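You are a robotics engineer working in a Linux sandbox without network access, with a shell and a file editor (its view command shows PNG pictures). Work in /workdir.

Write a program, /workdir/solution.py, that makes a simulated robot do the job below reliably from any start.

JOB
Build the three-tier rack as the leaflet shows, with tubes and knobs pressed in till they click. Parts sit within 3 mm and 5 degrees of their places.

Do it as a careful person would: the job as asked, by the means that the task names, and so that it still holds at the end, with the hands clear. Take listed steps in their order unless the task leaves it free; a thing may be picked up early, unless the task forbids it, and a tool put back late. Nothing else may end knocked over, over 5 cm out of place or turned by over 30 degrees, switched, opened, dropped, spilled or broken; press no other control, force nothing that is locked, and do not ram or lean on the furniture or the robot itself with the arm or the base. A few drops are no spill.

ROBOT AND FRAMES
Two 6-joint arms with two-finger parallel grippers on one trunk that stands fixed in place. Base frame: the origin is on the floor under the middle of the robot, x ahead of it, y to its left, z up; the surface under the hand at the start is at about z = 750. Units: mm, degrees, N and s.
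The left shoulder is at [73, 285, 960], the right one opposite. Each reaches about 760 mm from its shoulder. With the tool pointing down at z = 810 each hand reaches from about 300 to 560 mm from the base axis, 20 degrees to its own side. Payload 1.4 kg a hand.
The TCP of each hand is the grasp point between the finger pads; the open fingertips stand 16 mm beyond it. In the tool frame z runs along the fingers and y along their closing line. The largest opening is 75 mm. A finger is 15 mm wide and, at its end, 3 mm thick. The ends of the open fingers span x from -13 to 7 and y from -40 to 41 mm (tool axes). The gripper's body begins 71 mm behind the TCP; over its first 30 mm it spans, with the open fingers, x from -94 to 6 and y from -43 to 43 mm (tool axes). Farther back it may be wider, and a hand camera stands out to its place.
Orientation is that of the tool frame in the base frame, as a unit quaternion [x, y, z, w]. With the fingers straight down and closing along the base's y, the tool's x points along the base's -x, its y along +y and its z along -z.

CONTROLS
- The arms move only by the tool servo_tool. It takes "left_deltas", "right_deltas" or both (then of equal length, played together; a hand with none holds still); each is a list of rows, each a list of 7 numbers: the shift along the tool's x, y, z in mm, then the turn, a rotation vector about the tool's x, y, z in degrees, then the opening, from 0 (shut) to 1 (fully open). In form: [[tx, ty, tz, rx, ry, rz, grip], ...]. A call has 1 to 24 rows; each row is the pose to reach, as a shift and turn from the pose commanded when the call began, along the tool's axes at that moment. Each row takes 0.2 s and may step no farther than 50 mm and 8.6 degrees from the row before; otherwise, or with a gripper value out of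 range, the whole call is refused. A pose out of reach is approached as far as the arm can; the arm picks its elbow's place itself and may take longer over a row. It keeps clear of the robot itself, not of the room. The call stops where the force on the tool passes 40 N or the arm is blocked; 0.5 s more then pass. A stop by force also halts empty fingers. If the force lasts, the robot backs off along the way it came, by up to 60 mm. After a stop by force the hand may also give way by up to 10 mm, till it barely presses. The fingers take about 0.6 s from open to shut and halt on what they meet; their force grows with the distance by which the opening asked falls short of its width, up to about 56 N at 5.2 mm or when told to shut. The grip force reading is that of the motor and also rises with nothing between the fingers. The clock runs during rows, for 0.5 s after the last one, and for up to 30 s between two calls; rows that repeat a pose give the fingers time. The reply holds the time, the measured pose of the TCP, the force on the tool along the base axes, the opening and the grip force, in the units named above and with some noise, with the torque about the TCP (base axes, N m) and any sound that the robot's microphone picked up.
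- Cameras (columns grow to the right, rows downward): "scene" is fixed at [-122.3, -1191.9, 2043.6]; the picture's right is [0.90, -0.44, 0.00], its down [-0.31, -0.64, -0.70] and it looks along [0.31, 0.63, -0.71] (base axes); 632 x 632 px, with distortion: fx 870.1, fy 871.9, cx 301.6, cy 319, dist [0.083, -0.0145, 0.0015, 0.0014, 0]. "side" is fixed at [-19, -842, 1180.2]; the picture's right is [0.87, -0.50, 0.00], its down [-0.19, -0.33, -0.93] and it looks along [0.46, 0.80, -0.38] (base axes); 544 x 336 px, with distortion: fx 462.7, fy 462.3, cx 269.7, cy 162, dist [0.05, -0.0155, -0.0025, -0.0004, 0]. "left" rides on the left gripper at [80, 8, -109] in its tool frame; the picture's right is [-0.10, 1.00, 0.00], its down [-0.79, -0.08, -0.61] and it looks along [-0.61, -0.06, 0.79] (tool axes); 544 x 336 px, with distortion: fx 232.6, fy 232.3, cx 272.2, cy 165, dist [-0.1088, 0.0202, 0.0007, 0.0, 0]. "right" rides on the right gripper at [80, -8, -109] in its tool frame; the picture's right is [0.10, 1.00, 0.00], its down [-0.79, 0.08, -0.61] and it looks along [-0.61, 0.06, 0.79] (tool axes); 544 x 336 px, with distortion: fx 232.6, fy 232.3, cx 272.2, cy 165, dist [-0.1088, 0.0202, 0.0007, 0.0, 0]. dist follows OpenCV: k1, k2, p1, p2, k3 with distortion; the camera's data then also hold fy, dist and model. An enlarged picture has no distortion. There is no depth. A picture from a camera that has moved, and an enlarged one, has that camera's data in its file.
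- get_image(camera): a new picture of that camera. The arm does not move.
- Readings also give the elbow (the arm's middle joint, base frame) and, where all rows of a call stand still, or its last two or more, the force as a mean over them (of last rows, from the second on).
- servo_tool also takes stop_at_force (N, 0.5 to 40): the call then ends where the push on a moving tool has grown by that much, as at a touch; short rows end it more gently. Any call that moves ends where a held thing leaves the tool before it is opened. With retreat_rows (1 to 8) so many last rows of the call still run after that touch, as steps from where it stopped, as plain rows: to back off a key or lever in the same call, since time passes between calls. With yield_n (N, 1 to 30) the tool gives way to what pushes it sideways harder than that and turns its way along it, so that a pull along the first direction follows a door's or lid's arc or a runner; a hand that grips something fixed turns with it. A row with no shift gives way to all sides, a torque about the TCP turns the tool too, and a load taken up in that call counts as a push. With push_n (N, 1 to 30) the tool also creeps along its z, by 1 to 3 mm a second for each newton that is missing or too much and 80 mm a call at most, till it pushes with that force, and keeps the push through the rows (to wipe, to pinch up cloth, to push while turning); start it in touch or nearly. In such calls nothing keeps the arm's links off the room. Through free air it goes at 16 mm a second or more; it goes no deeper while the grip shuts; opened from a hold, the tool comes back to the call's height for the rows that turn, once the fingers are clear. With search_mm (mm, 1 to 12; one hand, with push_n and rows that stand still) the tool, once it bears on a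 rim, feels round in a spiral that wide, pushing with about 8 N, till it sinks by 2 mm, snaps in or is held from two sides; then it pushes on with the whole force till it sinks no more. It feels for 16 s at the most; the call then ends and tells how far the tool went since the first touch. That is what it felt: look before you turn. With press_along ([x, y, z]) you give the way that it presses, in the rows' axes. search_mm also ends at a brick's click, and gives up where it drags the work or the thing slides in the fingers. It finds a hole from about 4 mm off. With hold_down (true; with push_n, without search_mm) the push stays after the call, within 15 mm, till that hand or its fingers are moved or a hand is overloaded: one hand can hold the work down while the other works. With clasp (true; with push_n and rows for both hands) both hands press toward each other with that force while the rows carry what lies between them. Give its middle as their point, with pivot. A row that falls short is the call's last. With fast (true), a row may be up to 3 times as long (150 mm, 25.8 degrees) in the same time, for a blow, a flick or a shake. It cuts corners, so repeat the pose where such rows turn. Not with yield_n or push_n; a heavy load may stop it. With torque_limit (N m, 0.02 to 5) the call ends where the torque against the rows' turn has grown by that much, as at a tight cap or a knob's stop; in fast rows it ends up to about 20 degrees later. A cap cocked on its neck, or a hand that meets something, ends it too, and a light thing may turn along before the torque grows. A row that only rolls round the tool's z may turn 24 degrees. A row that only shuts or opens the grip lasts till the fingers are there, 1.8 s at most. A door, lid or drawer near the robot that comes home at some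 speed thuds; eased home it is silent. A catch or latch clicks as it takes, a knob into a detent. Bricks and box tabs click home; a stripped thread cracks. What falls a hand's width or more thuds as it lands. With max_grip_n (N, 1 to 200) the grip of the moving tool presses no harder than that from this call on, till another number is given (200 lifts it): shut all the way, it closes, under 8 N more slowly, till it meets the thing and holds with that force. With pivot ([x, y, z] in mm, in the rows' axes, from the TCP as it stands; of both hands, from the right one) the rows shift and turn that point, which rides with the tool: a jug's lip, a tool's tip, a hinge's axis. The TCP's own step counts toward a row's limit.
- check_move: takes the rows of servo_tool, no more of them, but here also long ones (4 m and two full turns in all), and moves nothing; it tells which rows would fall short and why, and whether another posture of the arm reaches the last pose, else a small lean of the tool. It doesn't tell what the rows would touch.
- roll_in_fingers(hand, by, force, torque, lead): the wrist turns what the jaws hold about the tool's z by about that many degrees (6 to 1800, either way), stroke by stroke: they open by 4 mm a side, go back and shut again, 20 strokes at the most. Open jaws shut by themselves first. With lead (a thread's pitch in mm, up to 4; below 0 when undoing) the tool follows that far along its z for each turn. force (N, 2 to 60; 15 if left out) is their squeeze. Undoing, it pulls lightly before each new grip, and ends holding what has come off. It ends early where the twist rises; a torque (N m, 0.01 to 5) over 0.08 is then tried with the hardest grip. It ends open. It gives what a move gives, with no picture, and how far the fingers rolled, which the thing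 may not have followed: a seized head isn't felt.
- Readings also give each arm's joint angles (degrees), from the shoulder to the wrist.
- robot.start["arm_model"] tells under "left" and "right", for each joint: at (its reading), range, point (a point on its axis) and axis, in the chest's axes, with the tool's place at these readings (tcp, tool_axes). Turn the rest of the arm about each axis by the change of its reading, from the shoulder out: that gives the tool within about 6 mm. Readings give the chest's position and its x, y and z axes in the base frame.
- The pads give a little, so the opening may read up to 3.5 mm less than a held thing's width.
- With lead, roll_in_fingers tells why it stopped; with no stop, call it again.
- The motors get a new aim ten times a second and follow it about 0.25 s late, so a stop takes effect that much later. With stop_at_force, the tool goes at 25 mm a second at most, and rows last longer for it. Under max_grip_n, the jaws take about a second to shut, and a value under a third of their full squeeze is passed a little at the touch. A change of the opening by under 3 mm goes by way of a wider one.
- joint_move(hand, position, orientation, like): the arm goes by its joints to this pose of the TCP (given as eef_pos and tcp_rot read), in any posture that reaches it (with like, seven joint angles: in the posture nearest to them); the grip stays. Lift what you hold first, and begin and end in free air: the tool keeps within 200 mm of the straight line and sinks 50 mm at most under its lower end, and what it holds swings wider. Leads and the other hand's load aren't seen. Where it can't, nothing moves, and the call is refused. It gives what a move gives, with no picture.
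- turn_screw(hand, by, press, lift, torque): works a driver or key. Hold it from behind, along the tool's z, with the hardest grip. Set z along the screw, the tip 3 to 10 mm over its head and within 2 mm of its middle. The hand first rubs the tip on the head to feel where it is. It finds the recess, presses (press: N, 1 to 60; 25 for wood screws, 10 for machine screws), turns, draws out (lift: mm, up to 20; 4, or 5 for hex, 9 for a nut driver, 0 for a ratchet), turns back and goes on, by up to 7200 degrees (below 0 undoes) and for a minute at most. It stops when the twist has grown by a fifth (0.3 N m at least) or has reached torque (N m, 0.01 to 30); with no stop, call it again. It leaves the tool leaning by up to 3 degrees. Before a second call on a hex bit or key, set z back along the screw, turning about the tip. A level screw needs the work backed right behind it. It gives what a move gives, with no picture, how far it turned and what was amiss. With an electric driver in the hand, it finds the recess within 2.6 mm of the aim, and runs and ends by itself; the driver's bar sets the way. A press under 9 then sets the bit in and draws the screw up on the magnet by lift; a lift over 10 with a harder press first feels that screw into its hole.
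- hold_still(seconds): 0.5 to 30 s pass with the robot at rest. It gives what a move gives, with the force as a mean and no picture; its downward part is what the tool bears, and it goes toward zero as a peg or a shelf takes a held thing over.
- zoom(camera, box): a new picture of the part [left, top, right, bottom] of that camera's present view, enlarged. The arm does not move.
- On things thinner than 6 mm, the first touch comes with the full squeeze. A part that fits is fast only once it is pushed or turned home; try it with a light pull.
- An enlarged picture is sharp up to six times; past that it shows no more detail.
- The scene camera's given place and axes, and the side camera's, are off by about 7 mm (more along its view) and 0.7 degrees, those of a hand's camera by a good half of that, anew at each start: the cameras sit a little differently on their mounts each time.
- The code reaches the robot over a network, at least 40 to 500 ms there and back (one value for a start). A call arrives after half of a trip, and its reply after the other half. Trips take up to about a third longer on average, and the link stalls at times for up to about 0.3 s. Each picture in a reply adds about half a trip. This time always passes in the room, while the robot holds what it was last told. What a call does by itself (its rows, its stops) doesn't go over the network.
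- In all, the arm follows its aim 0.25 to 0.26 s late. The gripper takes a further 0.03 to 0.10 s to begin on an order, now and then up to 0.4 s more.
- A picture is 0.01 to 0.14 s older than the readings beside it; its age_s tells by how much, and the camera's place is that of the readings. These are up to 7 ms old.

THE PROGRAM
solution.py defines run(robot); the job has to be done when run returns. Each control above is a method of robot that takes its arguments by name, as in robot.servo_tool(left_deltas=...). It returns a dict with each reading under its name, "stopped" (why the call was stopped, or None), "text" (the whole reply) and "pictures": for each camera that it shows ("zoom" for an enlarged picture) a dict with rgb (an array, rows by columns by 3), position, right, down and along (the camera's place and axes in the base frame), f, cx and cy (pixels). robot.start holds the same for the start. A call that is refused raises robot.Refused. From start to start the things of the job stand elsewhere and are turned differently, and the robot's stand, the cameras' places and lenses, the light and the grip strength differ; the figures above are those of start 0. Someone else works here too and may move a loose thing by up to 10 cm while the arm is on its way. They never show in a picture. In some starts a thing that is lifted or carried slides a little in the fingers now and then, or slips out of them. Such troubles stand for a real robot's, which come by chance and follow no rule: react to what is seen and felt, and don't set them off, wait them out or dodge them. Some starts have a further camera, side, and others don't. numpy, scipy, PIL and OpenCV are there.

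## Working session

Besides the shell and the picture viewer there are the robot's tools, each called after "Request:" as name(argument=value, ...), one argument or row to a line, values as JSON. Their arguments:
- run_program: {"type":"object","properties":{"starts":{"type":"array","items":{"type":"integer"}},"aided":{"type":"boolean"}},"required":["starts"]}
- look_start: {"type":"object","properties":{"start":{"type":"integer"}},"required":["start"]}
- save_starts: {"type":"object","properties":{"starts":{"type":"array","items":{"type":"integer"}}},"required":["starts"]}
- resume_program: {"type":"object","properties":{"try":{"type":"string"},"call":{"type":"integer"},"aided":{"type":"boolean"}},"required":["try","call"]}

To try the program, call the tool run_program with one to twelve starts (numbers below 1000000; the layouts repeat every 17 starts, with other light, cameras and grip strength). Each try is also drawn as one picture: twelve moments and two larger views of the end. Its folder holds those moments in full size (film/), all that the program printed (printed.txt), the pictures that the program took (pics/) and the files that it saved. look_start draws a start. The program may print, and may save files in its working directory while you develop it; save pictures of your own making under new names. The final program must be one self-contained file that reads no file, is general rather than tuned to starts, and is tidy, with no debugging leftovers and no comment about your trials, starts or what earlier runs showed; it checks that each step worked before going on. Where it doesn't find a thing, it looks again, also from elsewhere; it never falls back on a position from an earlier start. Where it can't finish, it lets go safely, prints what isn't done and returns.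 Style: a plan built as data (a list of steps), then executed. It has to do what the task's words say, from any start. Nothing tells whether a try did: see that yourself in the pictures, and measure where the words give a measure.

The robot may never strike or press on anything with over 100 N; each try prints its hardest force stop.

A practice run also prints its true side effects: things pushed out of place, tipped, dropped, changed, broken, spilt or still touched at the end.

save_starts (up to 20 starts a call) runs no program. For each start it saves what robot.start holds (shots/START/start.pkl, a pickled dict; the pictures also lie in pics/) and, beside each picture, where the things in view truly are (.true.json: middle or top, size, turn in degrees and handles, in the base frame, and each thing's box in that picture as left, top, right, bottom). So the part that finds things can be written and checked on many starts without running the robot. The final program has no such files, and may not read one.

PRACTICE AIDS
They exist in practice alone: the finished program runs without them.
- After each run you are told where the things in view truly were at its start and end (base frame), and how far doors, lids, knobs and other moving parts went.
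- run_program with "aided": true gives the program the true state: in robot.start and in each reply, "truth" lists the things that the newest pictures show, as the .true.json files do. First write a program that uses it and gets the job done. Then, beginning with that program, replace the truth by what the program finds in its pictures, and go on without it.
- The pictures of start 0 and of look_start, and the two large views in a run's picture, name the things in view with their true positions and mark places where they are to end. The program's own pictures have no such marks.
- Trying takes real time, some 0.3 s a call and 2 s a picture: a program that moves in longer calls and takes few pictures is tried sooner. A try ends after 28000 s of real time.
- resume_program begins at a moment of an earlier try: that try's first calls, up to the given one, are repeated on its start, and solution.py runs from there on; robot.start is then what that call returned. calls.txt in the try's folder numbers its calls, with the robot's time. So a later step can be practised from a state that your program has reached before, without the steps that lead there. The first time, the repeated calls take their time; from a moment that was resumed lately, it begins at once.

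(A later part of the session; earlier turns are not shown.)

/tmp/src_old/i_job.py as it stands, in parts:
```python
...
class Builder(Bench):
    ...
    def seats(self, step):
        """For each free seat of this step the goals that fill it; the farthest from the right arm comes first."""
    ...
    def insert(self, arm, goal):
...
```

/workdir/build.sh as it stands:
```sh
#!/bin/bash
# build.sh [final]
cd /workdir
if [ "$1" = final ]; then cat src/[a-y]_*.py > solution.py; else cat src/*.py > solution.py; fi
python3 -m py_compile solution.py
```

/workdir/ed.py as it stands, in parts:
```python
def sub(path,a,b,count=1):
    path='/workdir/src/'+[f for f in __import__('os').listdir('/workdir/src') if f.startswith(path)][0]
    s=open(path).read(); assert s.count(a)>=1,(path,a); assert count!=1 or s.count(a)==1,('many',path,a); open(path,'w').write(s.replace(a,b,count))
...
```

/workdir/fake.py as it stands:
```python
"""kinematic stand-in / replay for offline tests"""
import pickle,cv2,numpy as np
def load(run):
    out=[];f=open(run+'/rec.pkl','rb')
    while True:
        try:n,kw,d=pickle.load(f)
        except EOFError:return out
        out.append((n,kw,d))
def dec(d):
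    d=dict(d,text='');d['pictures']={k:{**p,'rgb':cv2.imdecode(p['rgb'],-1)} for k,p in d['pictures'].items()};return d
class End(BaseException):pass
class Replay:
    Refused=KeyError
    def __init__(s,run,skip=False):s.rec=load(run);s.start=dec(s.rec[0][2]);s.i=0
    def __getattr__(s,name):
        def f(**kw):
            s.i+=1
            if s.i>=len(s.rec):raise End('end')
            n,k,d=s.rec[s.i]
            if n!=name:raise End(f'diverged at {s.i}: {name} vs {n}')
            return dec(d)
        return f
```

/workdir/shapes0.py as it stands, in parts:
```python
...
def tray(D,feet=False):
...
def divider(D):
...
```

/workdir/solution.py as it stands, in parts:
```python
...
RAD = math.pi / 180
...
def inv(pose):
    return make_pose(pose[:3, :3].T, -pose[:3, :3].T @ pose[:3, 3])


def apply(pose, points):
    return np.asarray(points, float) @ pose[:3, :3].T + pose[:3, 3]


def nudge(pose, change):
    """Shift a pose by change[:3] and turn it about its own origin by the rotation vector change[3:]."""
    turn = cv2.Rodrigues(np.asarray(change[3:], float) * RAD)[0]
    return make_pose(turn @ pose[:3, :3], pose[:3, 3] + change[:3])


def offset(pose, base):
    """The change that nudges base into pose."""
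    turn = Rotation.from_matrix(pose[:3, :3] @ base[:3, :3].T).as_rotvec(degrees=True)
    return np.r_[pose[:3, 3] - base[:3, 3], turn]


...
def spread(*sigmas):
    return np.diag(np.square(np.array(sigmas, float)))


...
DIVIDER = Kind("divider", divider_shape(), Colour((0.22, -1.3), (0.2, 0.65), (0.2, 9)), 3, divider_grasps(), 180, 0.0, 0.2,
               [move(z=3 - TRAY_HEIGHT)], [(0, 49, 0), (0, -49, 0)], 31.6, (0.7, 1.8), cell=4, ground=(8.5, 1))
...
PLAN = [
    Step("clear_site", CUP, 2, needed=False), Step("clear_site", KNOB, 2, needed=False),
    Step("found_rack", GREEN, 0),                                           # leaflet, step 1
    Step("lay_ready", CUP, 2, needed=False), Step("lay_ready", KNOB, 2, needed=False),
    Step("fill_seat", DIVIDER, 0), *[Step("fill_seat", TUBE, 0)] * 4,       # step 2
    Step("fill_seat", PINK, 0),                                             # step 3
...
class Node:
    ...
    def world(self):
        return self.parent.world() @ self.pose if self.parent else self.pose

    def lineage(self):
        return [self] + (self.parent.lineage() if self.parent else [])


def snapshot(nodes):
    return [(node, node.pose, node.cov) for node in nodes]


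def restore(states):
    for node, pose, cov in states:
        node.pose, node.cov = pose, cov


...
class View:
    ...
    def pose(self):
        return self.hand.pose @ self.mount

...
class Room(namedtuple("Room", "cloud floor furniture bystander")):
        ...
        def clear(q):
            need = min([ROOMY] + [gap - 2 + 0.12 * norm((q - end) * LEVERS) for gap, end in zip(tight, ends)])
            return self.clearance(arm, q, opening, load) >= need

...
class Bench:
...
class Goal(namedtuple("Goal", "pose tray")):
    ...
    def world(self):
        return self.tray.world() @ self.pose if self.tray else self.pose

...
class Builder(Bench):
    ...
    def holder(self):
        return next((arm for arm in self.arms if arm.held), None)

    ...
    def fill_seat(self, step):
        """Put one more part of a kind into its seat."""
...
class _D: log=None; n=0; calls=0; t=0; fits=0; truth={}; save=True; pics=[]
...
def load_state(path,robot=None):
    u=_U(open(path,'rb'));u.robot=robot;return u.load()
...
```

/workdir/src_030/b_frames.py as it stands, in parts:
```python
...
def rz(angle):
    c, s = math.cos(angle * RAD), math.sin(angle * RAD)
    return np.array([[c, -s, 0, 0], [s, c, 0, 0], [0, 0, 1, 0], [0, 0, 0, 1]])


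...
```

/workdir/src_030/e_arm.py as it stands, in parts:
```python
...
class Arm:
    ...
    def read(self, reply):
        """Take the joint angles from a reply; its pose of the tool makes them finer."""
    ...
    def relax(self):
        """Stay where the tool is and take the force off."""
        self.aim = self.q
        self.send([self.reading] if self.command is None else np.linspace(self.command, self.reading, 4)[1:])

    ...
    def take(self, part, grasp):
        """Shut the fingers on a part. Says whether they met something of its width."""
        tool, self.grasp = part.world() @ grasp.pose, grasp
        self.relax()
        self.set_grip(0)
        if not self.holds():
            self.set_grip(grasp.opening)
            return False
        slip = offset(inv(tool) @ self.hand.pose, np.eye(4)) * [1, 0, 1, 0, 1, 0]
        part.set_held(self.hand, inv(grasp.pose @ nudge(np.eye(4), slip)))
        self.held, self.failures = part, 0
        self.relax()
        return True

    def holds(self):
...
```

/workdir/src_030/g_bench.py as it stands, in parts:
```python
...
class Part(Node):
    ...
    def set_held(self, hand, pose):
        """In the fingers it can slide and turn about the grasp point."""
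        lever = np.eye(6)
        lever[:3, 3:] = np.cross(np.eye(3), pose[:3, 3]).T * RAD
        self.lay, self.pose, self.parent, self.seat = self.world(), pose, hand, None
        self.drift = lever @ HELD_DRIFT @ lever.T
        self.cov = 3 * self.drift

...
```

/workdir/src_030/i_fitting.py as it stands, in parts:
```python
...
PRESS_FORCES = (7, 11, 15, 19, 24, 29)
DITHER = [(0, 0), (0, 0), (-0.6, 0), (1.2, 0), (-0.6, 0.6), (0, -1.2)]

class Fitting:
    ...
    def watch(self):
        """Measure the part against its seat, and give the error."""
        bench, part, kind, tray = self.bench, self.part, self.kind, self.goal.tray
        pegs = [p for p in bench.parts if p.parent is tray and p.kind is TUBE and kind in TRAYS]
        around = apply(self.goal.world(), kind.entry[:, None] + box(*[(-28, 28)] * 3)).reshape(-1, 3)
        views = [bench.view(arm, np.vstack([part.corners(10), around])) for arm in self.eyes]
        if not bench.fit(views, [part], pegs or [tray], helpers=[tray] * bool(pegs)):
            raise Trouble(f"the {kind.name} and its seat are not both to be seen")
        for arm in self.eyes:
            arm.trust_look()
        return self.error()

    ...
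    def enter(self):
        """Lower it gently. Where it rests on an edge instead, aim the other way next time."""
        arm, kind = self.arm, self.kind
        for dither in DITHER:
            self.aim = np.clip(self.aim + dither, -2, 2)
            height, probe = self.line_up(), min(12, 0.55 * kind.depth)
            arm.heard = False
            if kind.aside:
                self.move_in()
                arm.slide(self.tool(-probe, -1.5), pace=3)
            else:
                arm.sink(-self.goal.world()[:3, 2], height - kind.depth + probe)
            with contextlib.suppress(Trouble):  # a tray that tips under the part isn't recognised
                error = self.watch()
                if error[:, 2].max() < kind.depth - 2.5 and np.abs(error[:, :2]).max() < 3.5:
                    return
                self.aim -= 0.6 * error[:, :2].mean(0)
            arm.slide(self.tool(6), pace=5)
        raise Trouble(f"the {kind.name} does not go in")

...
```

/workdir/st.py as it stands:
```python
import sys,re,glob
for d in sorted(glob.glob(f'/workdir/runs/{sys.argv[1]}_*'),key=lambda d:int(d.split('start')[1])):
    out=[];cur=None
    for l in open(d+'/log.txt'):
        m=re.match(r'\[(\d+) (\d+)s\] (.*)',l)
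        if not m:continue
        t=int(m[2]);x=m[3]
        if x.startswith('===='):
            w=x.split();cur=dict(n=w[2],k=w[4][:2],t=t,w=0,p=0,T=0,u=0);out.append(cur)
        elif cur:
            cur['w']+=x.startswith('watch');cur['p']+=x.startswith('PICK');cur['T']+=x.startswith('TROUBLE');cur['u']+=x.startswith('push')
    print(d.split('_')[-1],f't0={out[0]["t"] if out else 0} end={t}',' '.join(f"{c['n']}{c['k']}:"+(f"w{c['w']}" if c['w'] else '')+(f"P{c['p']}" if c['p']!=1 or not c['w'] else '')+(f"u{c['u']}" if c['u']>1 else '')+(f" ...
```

View /tmp/w/a.png

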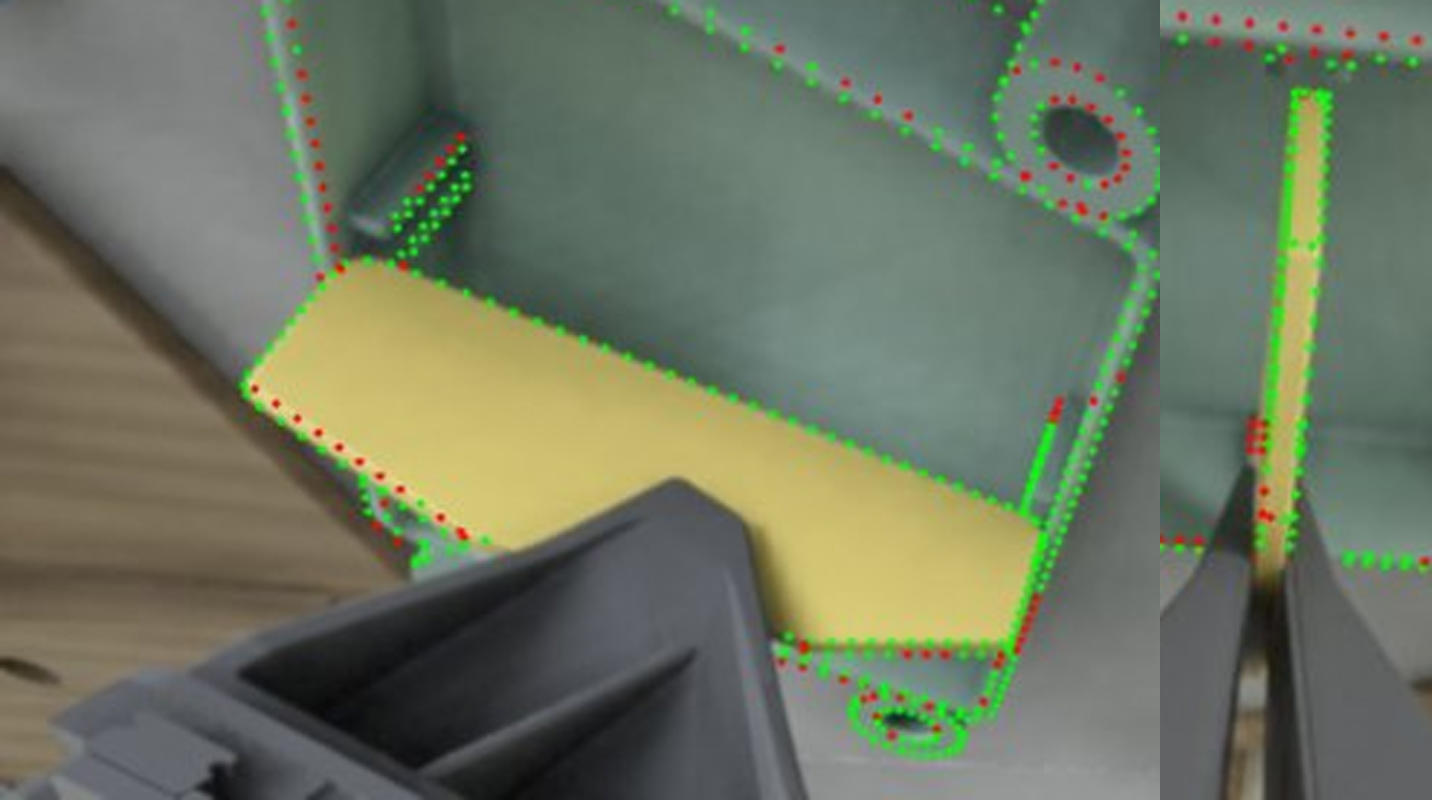

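```bash
cd /workdir && cat > /tmp/w/dv.py <<'E'
import re,glob,numpy as np
rows=[]
for f in sorted(glob.glob('runs/0[23]*/log.txt')):
    for blk in open(f).read().split('======== STEP')[1:]:
        h=blk.split('\n')[0]
        if 'fill_seat divider' not in h:continue
        W=[l for l in blk.split('\n') if '] watch' in l and 'inhand [' in l]
        if not W:continue
        num=lambda s:np.array(re.findall(r'-?\d+\.?\d*',s),float)
        ih=[num(l.split('inhand')[1].split('aim')[0]) for l in W]
        miss=[num(l.split('miss')[1].split('inhand')[0]) for l in W]
        err=[num(l.split('watch')[1].split('rot')[0])[1:] for l in W]
        pk=re.findall(r'PICK divider.*? (left|right) .*?hd (-?\d+) lean (\d+).*?place.*?hd (-?\d+) lean',blk)
        calls=[int(l[1:].split()[0]) for l in W]
        k=next((i for i,e in enumerate(err) if e[2]<29),len(W)-1)
        failed=sum(m[2]<-6 for m in miss[:k])+sum(b-a>6 for a,b in zip(calls[:k+1],calls[1:k+1]))
        rows.append((f[5:-8],h[-1],failed,k,ih[0][5],ih[max(k-1,0)],ih[-1],pk[-1] if pk else None,W[0].split('watch')[1].split()[0]))
print(len(rows),'failed entries',sum(r[2]>0 for r in rows))
A=np.array([r[5] for r in rows]);print('before entry mean',A.mean(0).round(2),'sd',A.std(0).round(2))
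ok=np.array([r[2]==0 for r in rows])
print('yaw ok',np.percentile(abs(A[ok,5]),[50,80,90,97,100]),'yaw failed',np.sort(A[~ok,5]))
for r in rows:
    if r[2] or abs(r[5][5])>0.75:print(*r[:5],r[5],r[6][3:],*r[7:])
E
python3 /tmp/w/dv.py
```

```text
144 failed entries 37
before entry mean [-0.05  0.94  1.08  0.17 -0.33  0.19] sd [0.17 1.57 2.44 0.56 0.23 0.29]
yaw ok [0.2   0.4   0.5   0.782 0.9  ] yaw failed [-1.7 -0.2 -0.2 -0.1 -0.1 -0.1 -0.1 -0.   0.  -0.  -0.  -0.   0.1  0.1
  0.1  0.1  0.1  0.1  0.1  0.1  0.2  0.2  0.2  0.2  0.3  0.3  0.3  0.3
  0.3  0.3  0.3  0.3  0.3  0.3  0.5  0.5  0.8]
021_start18 1 0 2 0.8 [-0.2  0.5 -0.1  0.4 -0.3  0.8] [ 0.2 -0.5  0.7] ('right', '2', '21', '60') 2
021_start21 0 1 4 -0.2 [ 0.2  2.  -1.8  0.6 -0.3 -0.1] [ 0.3 -0.3 -0.2] ('right', '0', '21', '45') 2
021_start21 2 1 7 -0.2 [ 0.1  2.9 -0.3 -0.1 -0.2 -0.2] [ 0.  -0.4 -0.2] ('right', '0', '26', '45') 2
021_start23 0 1 10 0.2 [-0.2  1.4  2.7 -0.7 -0.6  0.2] [-0.5 -0.4 -0.1] ('right', '-0', '21', '60') 2
022_start21 1 1 5 -0.1 [ 0.2  1.3  0.9  0.5 -0.1 -0.1] [ 0.5 -0.4 -0.2] ('right', '1', '21', '45') 2
022_start23 0 1 7 0.1 [-0.2  0.6  0.9 -0.3 -0.6  0.1] [-0.2 -0.3 -0.2] ('right', '-0', '21', '60') 2
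022_start23 1 1 7 0.2 [-0.1  1.6 -0.7  0.3 -0.5  0.1] [ 0.4 -0.4 -0.1] ('right', '-0', '21', '60') 2
022_start25 1 4 22 0.2 [ 0.1  1.6  0.3  0.7 -0.2  0.3] [ 0.6 -0.2  0.2] ('right', '0', '12', '63') 2
022_start25 2 1 8 0.1 [-0.1  6.9 13.4 -0.4 -0.3  0.1] [-0.2 -0.4  0. ] ('right', '0', '11', '0') 2
022_start28 0 3 12 0.3 [-0.1 -1.8 -1.5 -0.5 -0.6  0. ] [-0.7 -0.5  0.1] ('right', '0', '20', '45') 2
022_start28 1 1 7 0.2 [-0.2  0.7  1.1  0.1 -0.5  0.2] [ 0.2 -0.5  0.1] ('right', '1', '21', '45') 2
022_start28 2 1 4 0.4 [-0.1  0.9 -0.6  0.2 -0.2  0.3] [ 0.2 -0.4  0.3] ('right', '0', '26', '45') 2
023_start43 0 1 7 0.5 [-0.1  1.2 -0.3  0.4 -0.6  0.5] [ 0.3 -0.5  0.4] ('right', '0', '20', '45') 2
023_start43 1 1 6 0.6 [-0.2  0.3  2.6  0.3 -0.6  0.5] [ 0.5 -0.6  0.4] ('right', '-0', '20', '45') 2
023_start43 2 0 2 0.8 [-0.2  0.4 -0.2  0.2 -0.2  0.8] [ 0.5 -0.5  0.6] ('right', '0', '26', '45') 2
023_start48 1 1 5 0.3 [-0.  -0.1  1.2  0.2 -0.5  0.3] [ 0.3 -0.5 -0. ] ('right', '0', '12', '60') 2
024_start51 1 1 6 -0.3 [ 0.2  0.8 -0.7 -0.1 -0.4 -0.1] [-0.2 -0.4 -0.3] ('right', '1', '21', '61') 2
024_start51 2 1 7 -0.1 [ 0.2  1.3 -0.1  0.3 -0.2 -0.2] [ 0.4 -0.4 -0.4] ('right', '1', '26', '60') 2
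024_start54 0 4 14 0.2 [ 0.1  0.2 -0.3  0.2 -0.2  0.3] [-0.2 -0.2  0.2] ('right', '1', '20', '45') 2
024_start54 1 1 6 0.2 [-0.   0.1 -0.   0.4 -0.2  0.1] [ 0.3 -0.2  0.2] ('right', '1', '21', '46') 2
024_start54 2 1 6 0.1 [-0.1  1.8  2.2  1.2 -0.2  0. ] [ 1.3 -0.4  0.2] ('right', '0', '26', '46') 2
024_start56 1 1 5 0.3 [ 0.   1.2  1.   0.5 -0.5  0.3] [ 0.5 -0.6  0.1] ('right', '1', '20', '60') 2
024_start60 2 4 13 0.3 [-0.   1.  -1.8 -0.1 -0.5  0.3] [ 0.  -0.6  0.2] ('right', '0', '25', '45') 2
024_start63 0 1 6 0.1 [-0.   0.6 -0.8 -0.2 -0.6  0. ] [-0.1 -0.5 -0.1] ('right', '1', '11', '61') 2
024_start63 1 1 5 0.1 [ 0.1  0.7 -0.   0.1 -0.4  0.2] [ 0.6 -0.4 -0.1] ('right', '1', '20', '60') 2
025_start69 1 1 7 0.1 [ 0.   0.3 -1.1  0.6 -0.5  0.1] [ 0.4 -0.5 -0.1] ('right', '1', '21', '60') 2
025_start75 1 1 4 0.2 [-0.   0.8  0.9 -0.8 -0.2  0.1] [-0.8 -0.5  0.1] ('right', '1', '21', '61') 2
025_start77 0 2 10 0.3 [-0.1  0.4  1.   0.4 -0.4  0.3] [ 0.3 -0.4  0.2] ('right', '0', '21', '45') 2
025_start80 2 1 8 0.2 [-0.1  0.1 -2.2  0.1 -0.3  0.1] [ 0.3 -0.6 -0.1] ('right', '1', '12', '30') 2
028_start102 0 2 9 0.2 [-0.1  0.1  4.4  2.3 -0.7  0.2] [ 2.5 -0.5 -0.1] ('right', '1', '20', '60') 2
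028_start103 0 1 11 0.1 [-0.1 -0.2  1.3  0.7  0.1 -0. ] [ 0.5 -0.1 -0.1] ('right', '0', '12', '60') 2
028_start109 0 0 6 0.9 [-0.4  1.9  1.8  0.2 -0.5  0.9] [ 0.3 -0.4  0.6] ('right', '0', '20', '60') 2
028_start109 1 0 2 0.8 [-0.3  0.4 -3.1  0.2 -0.3  0.9] [ 0.6 -0.5  0.6] ('right', '1', '21', '60') 2
028_start109 2 1 9 0.8 [-0.4  4.9  6.  -0.9 -0.2  0.8] [-0.5 -0.5  0.5] ('right', '0', '25', '61') 2
028_start112 1 1 5 0.0 [ 0.3  2.5  0.9  0.6  0.1 -0. ] [ 0.7 -0.2 -0.2] ('right', '0', '20', '60') 2
028_start116 0 1 9 0.1 [-0.2  0.5  1.   0.6 -0.6 -0.1] [ 0.5 -0.6 -0.1] ('right', '0', '12', '60') 2
030_start110 0 2 10 0.3 [-0.1  0.3 -0.8  0.5 -0.7  0.3] [ 0.5 -0.7  0.2] ('right', '0', '12', '45') 2
030_start110 1 1 8 0.4 [-0.1  0.1  1.1  0.6 -0.5  0.3] [ 0.7 -0.7  0.2] ('right', '0', '12', '44') 2
030_start110 2 1 4 0.3 [-0.2  0.9  1.4  0.8 -0.6  0.3] [ 1.1 -0.8  0.1] ('right', '0', '11', '0') 2
030_start111 1 1 6 0.2 [ 0.   1.8  0.2 -0.1 -0.3  0.1] [-0.1 -0.3  0.2] ('right', '0', '20', '46') 2
032_start118 0 43 100 -0.8 [-1.2  0.3  0.2  0.5  0.7 -1.7] [ 0.6  0.6 -1.7] ('right', '1', '21', '60') 2
```

```bash
cd /workdir && sed -n '/class Replay/,/^class [A-Z]/p' fake.py | head -30; cat /tmp/w/st.py | head -20; ls runs/032_start118/state_* | tail -9 | tr '\n' ' '; cat ed.py
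```

```text
class Replay:
    Refused=KeyError
    def __init__(s,run,skip=False):s.rec=load(run);s.start=dec(s.rec[0][2]);s.i=0
    def __getattr__(s,name):
        def f(**kw):
            s.i+=1
            if s.i>=len(s.rec):raise End('end')
            n,k,d=s.rec[s.i]
            if n!=name:raise End(f'diverged at {s.i}: {name} vs {n}')
            return dec(d)
        return f
import sys,os,glob;sys.path.insert(0,'/workdir');os.chdir('/tmp/w')
import solution as S
from solution import *
S._D.save=False;S.L=lambda *a:None
def load(run,which=-1):
    fs=sorted(glob.glob(f'/workdir/runs/{run}/state_*.pkl'));f=fs[which] if which<=0 else [x for x in fs if int(x[-8:-4])>=which][0]
    class R:Refused=KeyError
    n,calls,b=load_state(f,R);return b
def why(pl,arm,T,o):
    q=arm.reach(T)
    if strain(q)==math.inf:return None
    l,h=arm_spheres(arm.side,q)
    return f'str {strain(q):.1f} guard {guard_gap(arm.side,q-arm.bias,o):.0f} own {sphere_gap(np.vstack([l[-2:],h]),l[:3])+10:.0f} all {pl.room.clearance(arm,q,o):.0f}'
runs/032_start118/state_0461.pkl runs/032_start118/state_0478.pkl runs/032_start118/state_0552.pkl runs/032_start118/state_0570.pkl runs/032_start118/state_0636.pkl runs/032_start118/state_0654.pkl runs/032_start118/state_0668.pkl runs/032_start118/state_0687.pkl runs/032_start118/state_0706.pkl def sub(path,a,b,count=1):
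    path='/workdir/src/'+[f for f in __import__('os').listdir('/workdir/src') if f.startswith(path)][0]
    s=open(path).read(); assert s.count(a)>=1,(path,a); assert count!=1 or s.count(a)==1,('many',path,a); open(path,'w').write(s.replace(a,b,count))
def between(path,a,b,new):
    """replace from the start of a up to (not including) b"""
    path='/workdir/src/'+[f for f in __import__('os').listdir('/workdir/src') if f.startswith(path)][0]
    s=open(path).read(); i=s.index(a); j=s.index(b,i+1) if b else len(s); open(path,'w').write(s[:i]+new+s[j:])
```

```bash
cd /workdir && cat > /tmp/w/anch.py <<'E'
import sys,os,glob,re;sys.path.insert(0,'/workdir');os.chdir('/tmp/w')
from fake import *
import solution as S
from solution import *
S._D.save=False;S.L=lambda *a:None
class Done(Exception):pass
orig=Bench.fit;res=[]
def fit(s,views,*groups,**kw):
    part=groups[0][0]
    if part.kind is DIVIDER and len(groups)==2 and len(views)==2:
        arm=s.holder();tray=groups[1][0];row=[]
        nodes=list(dict.fromkeys(part.lineage()+tray.lineage()+[v.hand for v in views]));st=snapshot(nodes);drift=part.drift
        for sig in (.5,.3,.2):
            slip=offset(inv(part.world()@arm.grasp.pose)@arm.hand.pose,np.eye(4))*[1,0,1,0,1,0]
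            part.pose=inv(arm.grasp.pose@nudge(np.eye(4),slip))
            lever=np.eye(6);lever[:3,3:]=np.cross(np.eye(3),part.pose[:3,3]).T*RAD
            part.drift=lever@spread(1.5,.3,1.5,sig,1.2,sig)@lever.T;part.cov=0.01*part.drift
            orig(s,views,*groups,**kw)
            e=apply(inv(tray.world()@DIVIDER.seats[0])@part.world(),DIVIDER.entry)[:,0];row.append((offset(inv(part.pose),arm.grasp.pose)[5],*e))
            restore(st);part.drift=drift
        r=orig(s,views,*groups,**kw)
        e=apply(inv(tray.world()@DIVIDER.seats[0])@part.world(),DIVIDER.entry)[:,0];row.append((offset(inv(part.pose),arm.grasp.pose)[5],*e))
        res.append(row)
        if len(res)==3:raise Done
        return r
    return orig(s,views,*groups,**kw)
Bench.fit=fit
for run in sys.argv[1:]:
    R=Replay('/workdir/runs/'+run);log=open(f'/workdir/runs/{run}/log.txt').read()
    for c in re.findall(r'\[(\d+) \d+s\] ======== STEP \d+ fill_seat divider',log)[:2]:
        n,calls,b=load_state(f'/workdir/runs/{run}/state_{int(c):04d}.pkl',R);R.i=calls;res.clear()
        try:b.fill_seat(PLAN[n])
        except (Done,End,Trouble) as e:
            if not isinstance(e,Done):print(run,repr(e))
        if res:print(run,n,*np.round(np.mean(res[1:] or res,0),2).tolist(),flush=True)
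E
(timeout 500 python3 /tmp/w/anch.py 032_start118 030_start104 030_start105 030_start107 > /tmp/w/an1.txt 2>&1 & timeout 500 python3 /tmp/w/anch.py 028_start109 030_start110 030_start111 030_start108 > /tmp/w/an2.txt 2>&1; wait); cat /tmp/w/an1.txt /tmp/w/an2.txt | cut -c1-200
```

```text
032_start118 5 [0.13, 0.33, -1.46] [0.11, 0.36, -1.41] [0.08, 0.37, -1.35] [-1.13, 0.48, 0.86]
030_start104 Trouble('the divider is not between the fingers')
030_start104 11 [-0.15, 0.02, -0.16] [-0.11, -0.02, -0.13] [-0.08, -0.07, -0.11] [-0.16, 0.04, -0.14]
030_start105 5 [0.28, -1.17, -1.37] [0.25, -1.13, -1.27] [0.19, -1.09, -1.14] [0.26, -1.21, -1.38]
030_start105 11 [0.29, -1.62, -1.72] [0.25, -1.6, -1.63] [0.19, -1.57, -1.49] [0.28, -1.66, -1.73]
030_start107 5 [0.42, -0.83, -0.65] [0.36, -0.8, -0.53] [0.28, -0.77, -0.36] [0.43, -0.86, -0.7]
030_start107 11 [0.39, 0.19, 0.09] [0.33, 0.16, -0.02] [0.27, 0.13, -0.15] [0.38, 0.24, 0.12]
028_start109 5 [0.84, 1.53, 1.66] [0.71, 1.52, 1.88] [0.54, 1.53, 2.15] [0.87, 1.5, 1.59]
028_start109 11 [0.76, 0.44, -0.22] [0.62, 0.46, -0.44] [0.46, 0.47, -0.71] [0.8, 0.45, -0.14]
030_start110 5 [0.34, -1.31, -1.36] [0.28, -1.33, -1.48] [0.2, -1.37, -1.64] [0.37, -1.27, -1.27]
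030_start110 11 [0.28, -0.79, -0.89] [0.22, -0.81, -1.01] [0.16, -0.82, -1.13] [0.31, -0.77, -0.82]
030_start111 5 [0.33, 0.18, 0.57] [0.27, 0.17, 0.65] [0.2, 0.15, 0.76] [0.41, 0.21, 0.46]
030_start111 11 [0.14, -0.26, -0.13] [0.12, -0.24, -0.08] [0.09, -0.23, -0.02] [0.18, -0.25, -0.2]
030_start108 5 [0.4, -0.01, 0.05] [0.35, 0.0, 0.14] [0.27, 0.01, 0.27] [0.44, -0.02, -0.02]
030_start108 11 [0.37, -0.08, 0.11] [0.32, -0.1, 0.01] [0.24, -0.1, -0.12] [0.38, -0.07, 0.15]
```

```bash
cd /workdir && python3 - <<'E'
from ed import *
sub('e_','''        tool, self.grasp = part.world() @ grasp.pose, grasp
        self.relax()''','''        self.grasp = grasp
        self.relax()''')
sub('e_','''        slip = offset(inv(tool) @ self.hand.pose, np.eye(4)) * [1, 0, 1, 0, 1, 0]
        part.set_held(self.hand, inv(grasp.pose @ nudge(np.eye(4), slip)))
        self.held, self.failures = part, 0
        self.relax()
        return True
''','''        part.set_held(self.hand, self.clamped(part))
        self.held, self.failures = part, 0
        self.relax()
        return True

    def clamped(self, part):
        """A part's pose in the hand, given that the pads leave it free only in their own plane."""
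        slip = offset(inv(part.world() @ self.grasp.pose) @ self.hand.pose, np.eye(4)) * [1, 0, 1, 0, 1, 0]
        return inv(self.grasp.pose @ nudge(np.eye(4), slip))
''')
sub('i_','''DITHER = [(0, 0), (0, 0), (-0.6, 0), (1.2, 0), (-0.6, 0.6), (0, -1.2)]''',
'''DITHER = [(0, 0, 0), (0, 0, 0), (-0.6, 0, 0), (1.2, 0, 0), (-0.6, 0.6, 0), (0, -1.2, 0), (0, 0.6, 1), (0, 0, -2)]   # x, y, turn''')
sub('i_','''        pegs = [p for p in bench.parts''','''        if kind is DIVIDER and self.arm.held:   # it is seen edge-on, which tells its turn less well than the pads do
            part.pose = self.arm.clamped(part)
        pegs = [p for p in bench.parts''')
sub('i_','''        for dither in DITHER:
            self.aim = np.clip(self.aim + dither, -2, 2)
''','''        for *shift, turn in DITHER:
            self.aim, self.goal = np.clip(self.aim + shift, -2, 2), self.goal._replace(pose=self.goal.pose @ rz(turn))
''')
E
sed -n '/^def seat_goals/,/^def /p' src/h_plan.py | head -14; ./build.sh && python3 lint.py | tail -4; awk 'length>130{print FILENAME": "FNR}' src/[a-y]*.py
```

```text
def seat_goals(kind, tray, taken=()):
    """For each free seat the goals that fill it. Pegs begin far from the right arm; cups near it, where only it reaches."""
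    free = [seat for seat in kind.seats if all(norm(seat[:3, 3] - part.pose[:3, 3]) > 10 for part in taken)]
    free.sort(key=lambda seat: norm((tray.world() @ seat)[:2, 3] - arm_base(-1)[:2]), reverse=kind is not CUP)
    return [[Goal(seat @ twin, tray) for twin in kind.twins()] for seat in free]


def table_goals(kind, places):
undefined set()
unused {'persistent_load', 'pics', 'glob', 'found_rack', 'persistent_id', 'fill_seat', 'clear_site', 'lay_ready'}
no such attr set()
```

Request:
run_program(
  starts=[118],
)

```text
start 118: the program ran to its end; ended at 280 s after 179 calls; force stops 0; side effects: none; picture: runs/033_start118/film.png
truly, at the start (base frame, mm): green bottom tray middle [392.0, 27.0, 773.0], turned -100.0 degrees; pink middle tray middle [616.0, 358.0, 776.0], turned -13.0 degrees; cream top tray middle [402.0, 321.0, 777.0], turned -89.0 degrees; hanging cup middle [269.0, 395.0, 782.0], turned -169.0 degrees; hanging cup middle [273.0, 155.0, 774.0], turned -120.0 degrees; tray divider middle [345.0, -180.0, 781.0], turned -90.0 degrees; tray divider middle [345.0, -250.0, 781.0], turned -90.0 degrees; tray divider middle [345.0, -320.0, 781.0], turned -90.0 degrees; rack tube middle [560.0, -166.0, 808.0], turned 90.0 degrees; rack tube middle [560.0, -222.0, 808.0], turned 90.0 degrees; rack tube middle [560.0, -278.0, 808.0], turned 90.0 degrees; rack tube middle [560.0, -334.0, 808.0], turned 90.0 degrees; rack tube middle [505.0, -166.0, 808.0], turned 90.0 degrees; rack tube middle [505.0, -222.0, 808.0], turned 90.0 degrees; rack tube middle [505.0, -278.0, 808.0], turned 90.0 degrees; rack tube middle [505.0, -334.0, 808.0], turned 90.0 degrees
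truly, at the end (base frame, mm): green bottom tray middle [329.0, 10.0, 773.0], turned -29.0 degrees; pink middle tray middle [616.0, 358.0, 776.0], turned -13.0 degrees; cream top tray middle [402.0, 321.0, 777.0], turned -89.0 degrees; hanging cup middle [254.0, -86.0, 774.0], turned 150.0 degrees; hanging cup middle [273.0, 155.0, 774.0], turned -120.0 degrees; tray divider middle [345.0, -180.0, 781.0], turned -90.0 degrees; tray divider middle [345.0, -250.0, 781.0], turned -90.0 degrees; tray divider middle [329.0, 11.0, 785.0], turned -29.0 degrees; rack tube middle [560.0, -166.0, 808.0], turned 90.0 degrees; rack tube middle [560.0, -222.0, 808.0], turned 90.0 degrees; rack tube middle [560.0, -278.0, 808.0], turned 90.0 degrees; rack tube middle [560.0, -334.0, 808.0], turned 90.0 degrees; rack tube middle [505.0, -166.0, 808.0], turned 90.0 degrees; rack tube middle [505.0, -222.0, 808.0], turned 90.0 degrees; rack tube middle [505.0, -278.0, 808.0], turned 90.0 degrees; rack tube middle [505.0, -334.0, 808.0], turned 90.0 degrees
Starting over: the green tray is not where it was
Starting over: the divider is not between the fingers
step 6 calls 179 sim 280s cpu 70s mem 258
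```

```bash
cd /workdir && awk '/STEP 5/{f=1} f' runs/033_start118/log.txt | sed 's/  */ /g' | grep -v "travel\|grip " | cut -c1-170 | head -34; grep -B6 "TROUBLE.*green" runs/033_start118/log.txt | sed 's/  */ /g'| cut -c1-170; grep -h "TROUBLE" runs/0{25,27,28,30}_*/log.txt | sed 's/^[^T]*//' | cut -c1-110 | sort | uniq -c | sort -rn | head -20
```

```text
[137 206s] ======== STEP 5 fill_seat divider 0
[137 206s] PICK divider at [ 343.2 -184. 780.6] right cost 0.3 pick [ 340.4 -183.9 796.1] hd 1 lean 21 place [ 327.3 7. 800.2] hd 61 lean 21 seat
[141 234s] fit205 r0 0.06s s0.5 divider 0.81[0.83/148] [ 345.4 -182.8 757.9] col 0.67
[144 238s] fit206 r0 0.06s s0.2 divider 0.42[0.43/149] [ 345.3 -182.7 757.7] col 0.73
[145 241s] TROUBLE Trouble('the divider is not between the fingers') fill_seat|carry_out|pick
[145 241s] PICK divider at [ 345.1 -324.5 781.3] right cost 0.4 pick [ 342.3 -324.2 796.8] hd 1 lean 21 place [ 327.3 7. 800.2] hd 61 lean 21 seat
[148 244s] fit207 r0 0.05s s0.7 divider 0.69[0.71/149] [ 345. -325.5 759.2] col 0.64
[151 248s] fit208 r0 0.04s s0.9 divider 0.56[0.58/149] [ 344.8 -324.5 758.7] col 0.70
[156 255s] fit209 r0 0.03s s2.1 divider 0.73[0.77/85] [ 338.1 -325.9 823.6] col 0.63
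[156 255s] picked True open 3.2 inhand [ 0.6 -3.5 -0.4 -1.9 0.5 -0.2]
[160 261s] fit210 r0 0.22s s5.6 divider 0.74[0.68/127, 0.85/83] green 0.77[0.80/293, 0.76/476] [ 330.7 16.9 810.7] col 0.66
[160 261s] fit211 r1 0.27s s4.0 divider 0.74[0.78/128, 0.70/83] green 0.78[0.80/294, 0.77/476] [ 331.5 16.3 810.1] col 0.67
[160 261s] watch 2 [[ 1. -6.5 46.8] [ 1.6 -6.3 53.1]] rot [-3.7 0.5 0.3] miss [ 1.1 -1.5 -0.1] inhand [-0.6 0.7 6.8 2.3 0.6 -0.9] aim [ 0. 0.]
[164 265s] fit212 r0 0.23s s0.9 divider 0.82[0.91/127, 0.73/82] green 0.80[0.81/375, 0.80/485] [ 328.8 10.4 794.2] col 0.72
[164 265s] watch 2 [[ 0.9 0.2 34.5] [-0.9 0.3 32.5]] rot [ 1.2 0.8 -1. ] miss [ 0.6 -0.5 1.8] inhand [-0.1 1.1 7.2 1.5 -0.1 0. ] aim [ 0. 0.]
[168 269s] fit213 r0 0.18s s0.5 divider 0.81[0.89/128, 0.72/82] green 0.81[0.81/373, 0.81/488] [ 329. 11.8 797.5] col 0.70
[168 269s] watch 2 [[ 0.6 -1.2 36.5] [ 0.4 -1.2 37.2]] rot [-0.4 -0.2 -0.1] miss [ 0.1 -0.9 -1.1] inhand [-0.1 1. 7.3 1.6 -0.2 0.1] aim [ 0. 0.]
[171 272s] fit214 r0 0.16s s0.6 divider 0.81[0.87/114, 0.74/70] green 0.78[0.84/337, 0.75/466] [ 328.9 11.4 779.8] col 0.74
[171 272s] watch 2 [[ 0.5 -0.6 18.7] [ 0.5 -0.6 19.3]] rot [-0.4 -0.1 -0. ] miss [ 0.2 -0.6 -0.8] inhand [-0.2 1.1 7.3 1.7 -0.2 0.1] aim [ 0. 0.]
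[174 274s] fit215 r0 0.16s s0.8 divider 0.86[0.89/112, 0.85/54] green 0.83[0.87/273, 0.81/433] [ 329. 11.7 761.9] col 0.71
[174 274s] watch 2 [[ 0.1 -1. 1.1] [ 0.2 -1. 1.1]] rot [ 0. 0.1 0. ] miss [ 0.3 -0.9 -3.1] inhand [-0.2 1.4 7.6 1.6 -0.4 0.1] aim [ 0. 0.]
[179 280s] fit216 r0 0.23s s0.9 divider 0.86[0.91/133, 0.82/123] green 0.78[0.83/302, 0.75/467] [ 329.5 11.7 761.8] col 0.71
[179 280s] watch 2 [[-0.1 -1. 0.9] [-0.2 -1. 0.9]] rot [ 0. 0.4 -0.1] miss [-0.2 -0.8 1.2] inhand aim [ 0. 0.]
[92 125s] fit169 r1 0.13s s3.6 green 0.29[0.30/276] [ 393.2 9.9 800.7] col 0.21
[92 125s] fit170 r0 0.14s s3.3 green 0.26[0.26/276] [ 399. 18.2 806.3] col 0.25
[92 125s] fit171 r0 0.13s s1.5 green 0.06[0.07/313] [ 391.8 31. 799.2] col 0.24
[92 125s] fit172 r2 0.13s s3.7 green 0.30[0.30/271] [ 398.3 13.7 803.3] col 0.23
[92 125s] fit173 r0 0.14s s2.4 green 0.14[0.14/304] [ 390. 19.2 803.1] col 0.24
[92 125s] fit174 r0 0.13s s2.7 green 0.12[0.12/283] [ 381.8 16.9 801.2] col 0.16
[93 125s] TROUBLE Trouble('the green tray is not where it was') found_rack|carry_out|pick|locate
      7 TROUBLE Trouble('there is no way to take a knob to its place') fill_seat|choose
      6 TROUBLE Trouble('no divider is to be seen') fill_seat|at_hand
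      5 TROUBLE Trouble('the divider is not between the fingers') fill_seat|carry_out|pick
      4 TROUBLE Trouble('the cup is not between the fingers') lay_ready|carry_out|pick
      1 TROUBLE Trouble('the knob is not between the fingers') lay_ready|carry_out|pick
      1 TROUBLE Trouble('the knob is not between the fingers') fill_seat|carry_out|pick
      1 TROUBLE Trouble('the fingers did not close on the cup') lay_ready|carry_out|pick|lift
      1 TROUBLE Trouble('the cup is not between the fingers') fill_seat|carry_out|pick
      1 TROUBLE Trouble('the cup is not between the fingers') clear_site|carry_out|pick
      1 TROUBLE Trouble('stopped in row 8 (left hand): the held thing left the tool; the commanded pose is now the mea
      1 TROUBLE Trouble('stopped in row 7 (right hand): the held thing left the tool; the commanded pose is now the me
      1 TROUBLE Trouble('something holds the right hand back') lay_ready|carry_out|set_down|settle
      1 TROUBLE Trouble('something holds the right hand back') fill_seat|carry_out|pick|settle
      1 TROUBLE Trouble('no knob is to be seen') fill_seat|at_hand
```

```bash
cd /workdir && echo "stop=99" > dev.cfg && cp -r src src_033 && ./build.sh final && cp solution.py final_034.py && grep -c "open(" solution.py; wc -l solution.py
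```

```text
0
2525 solution.py
```

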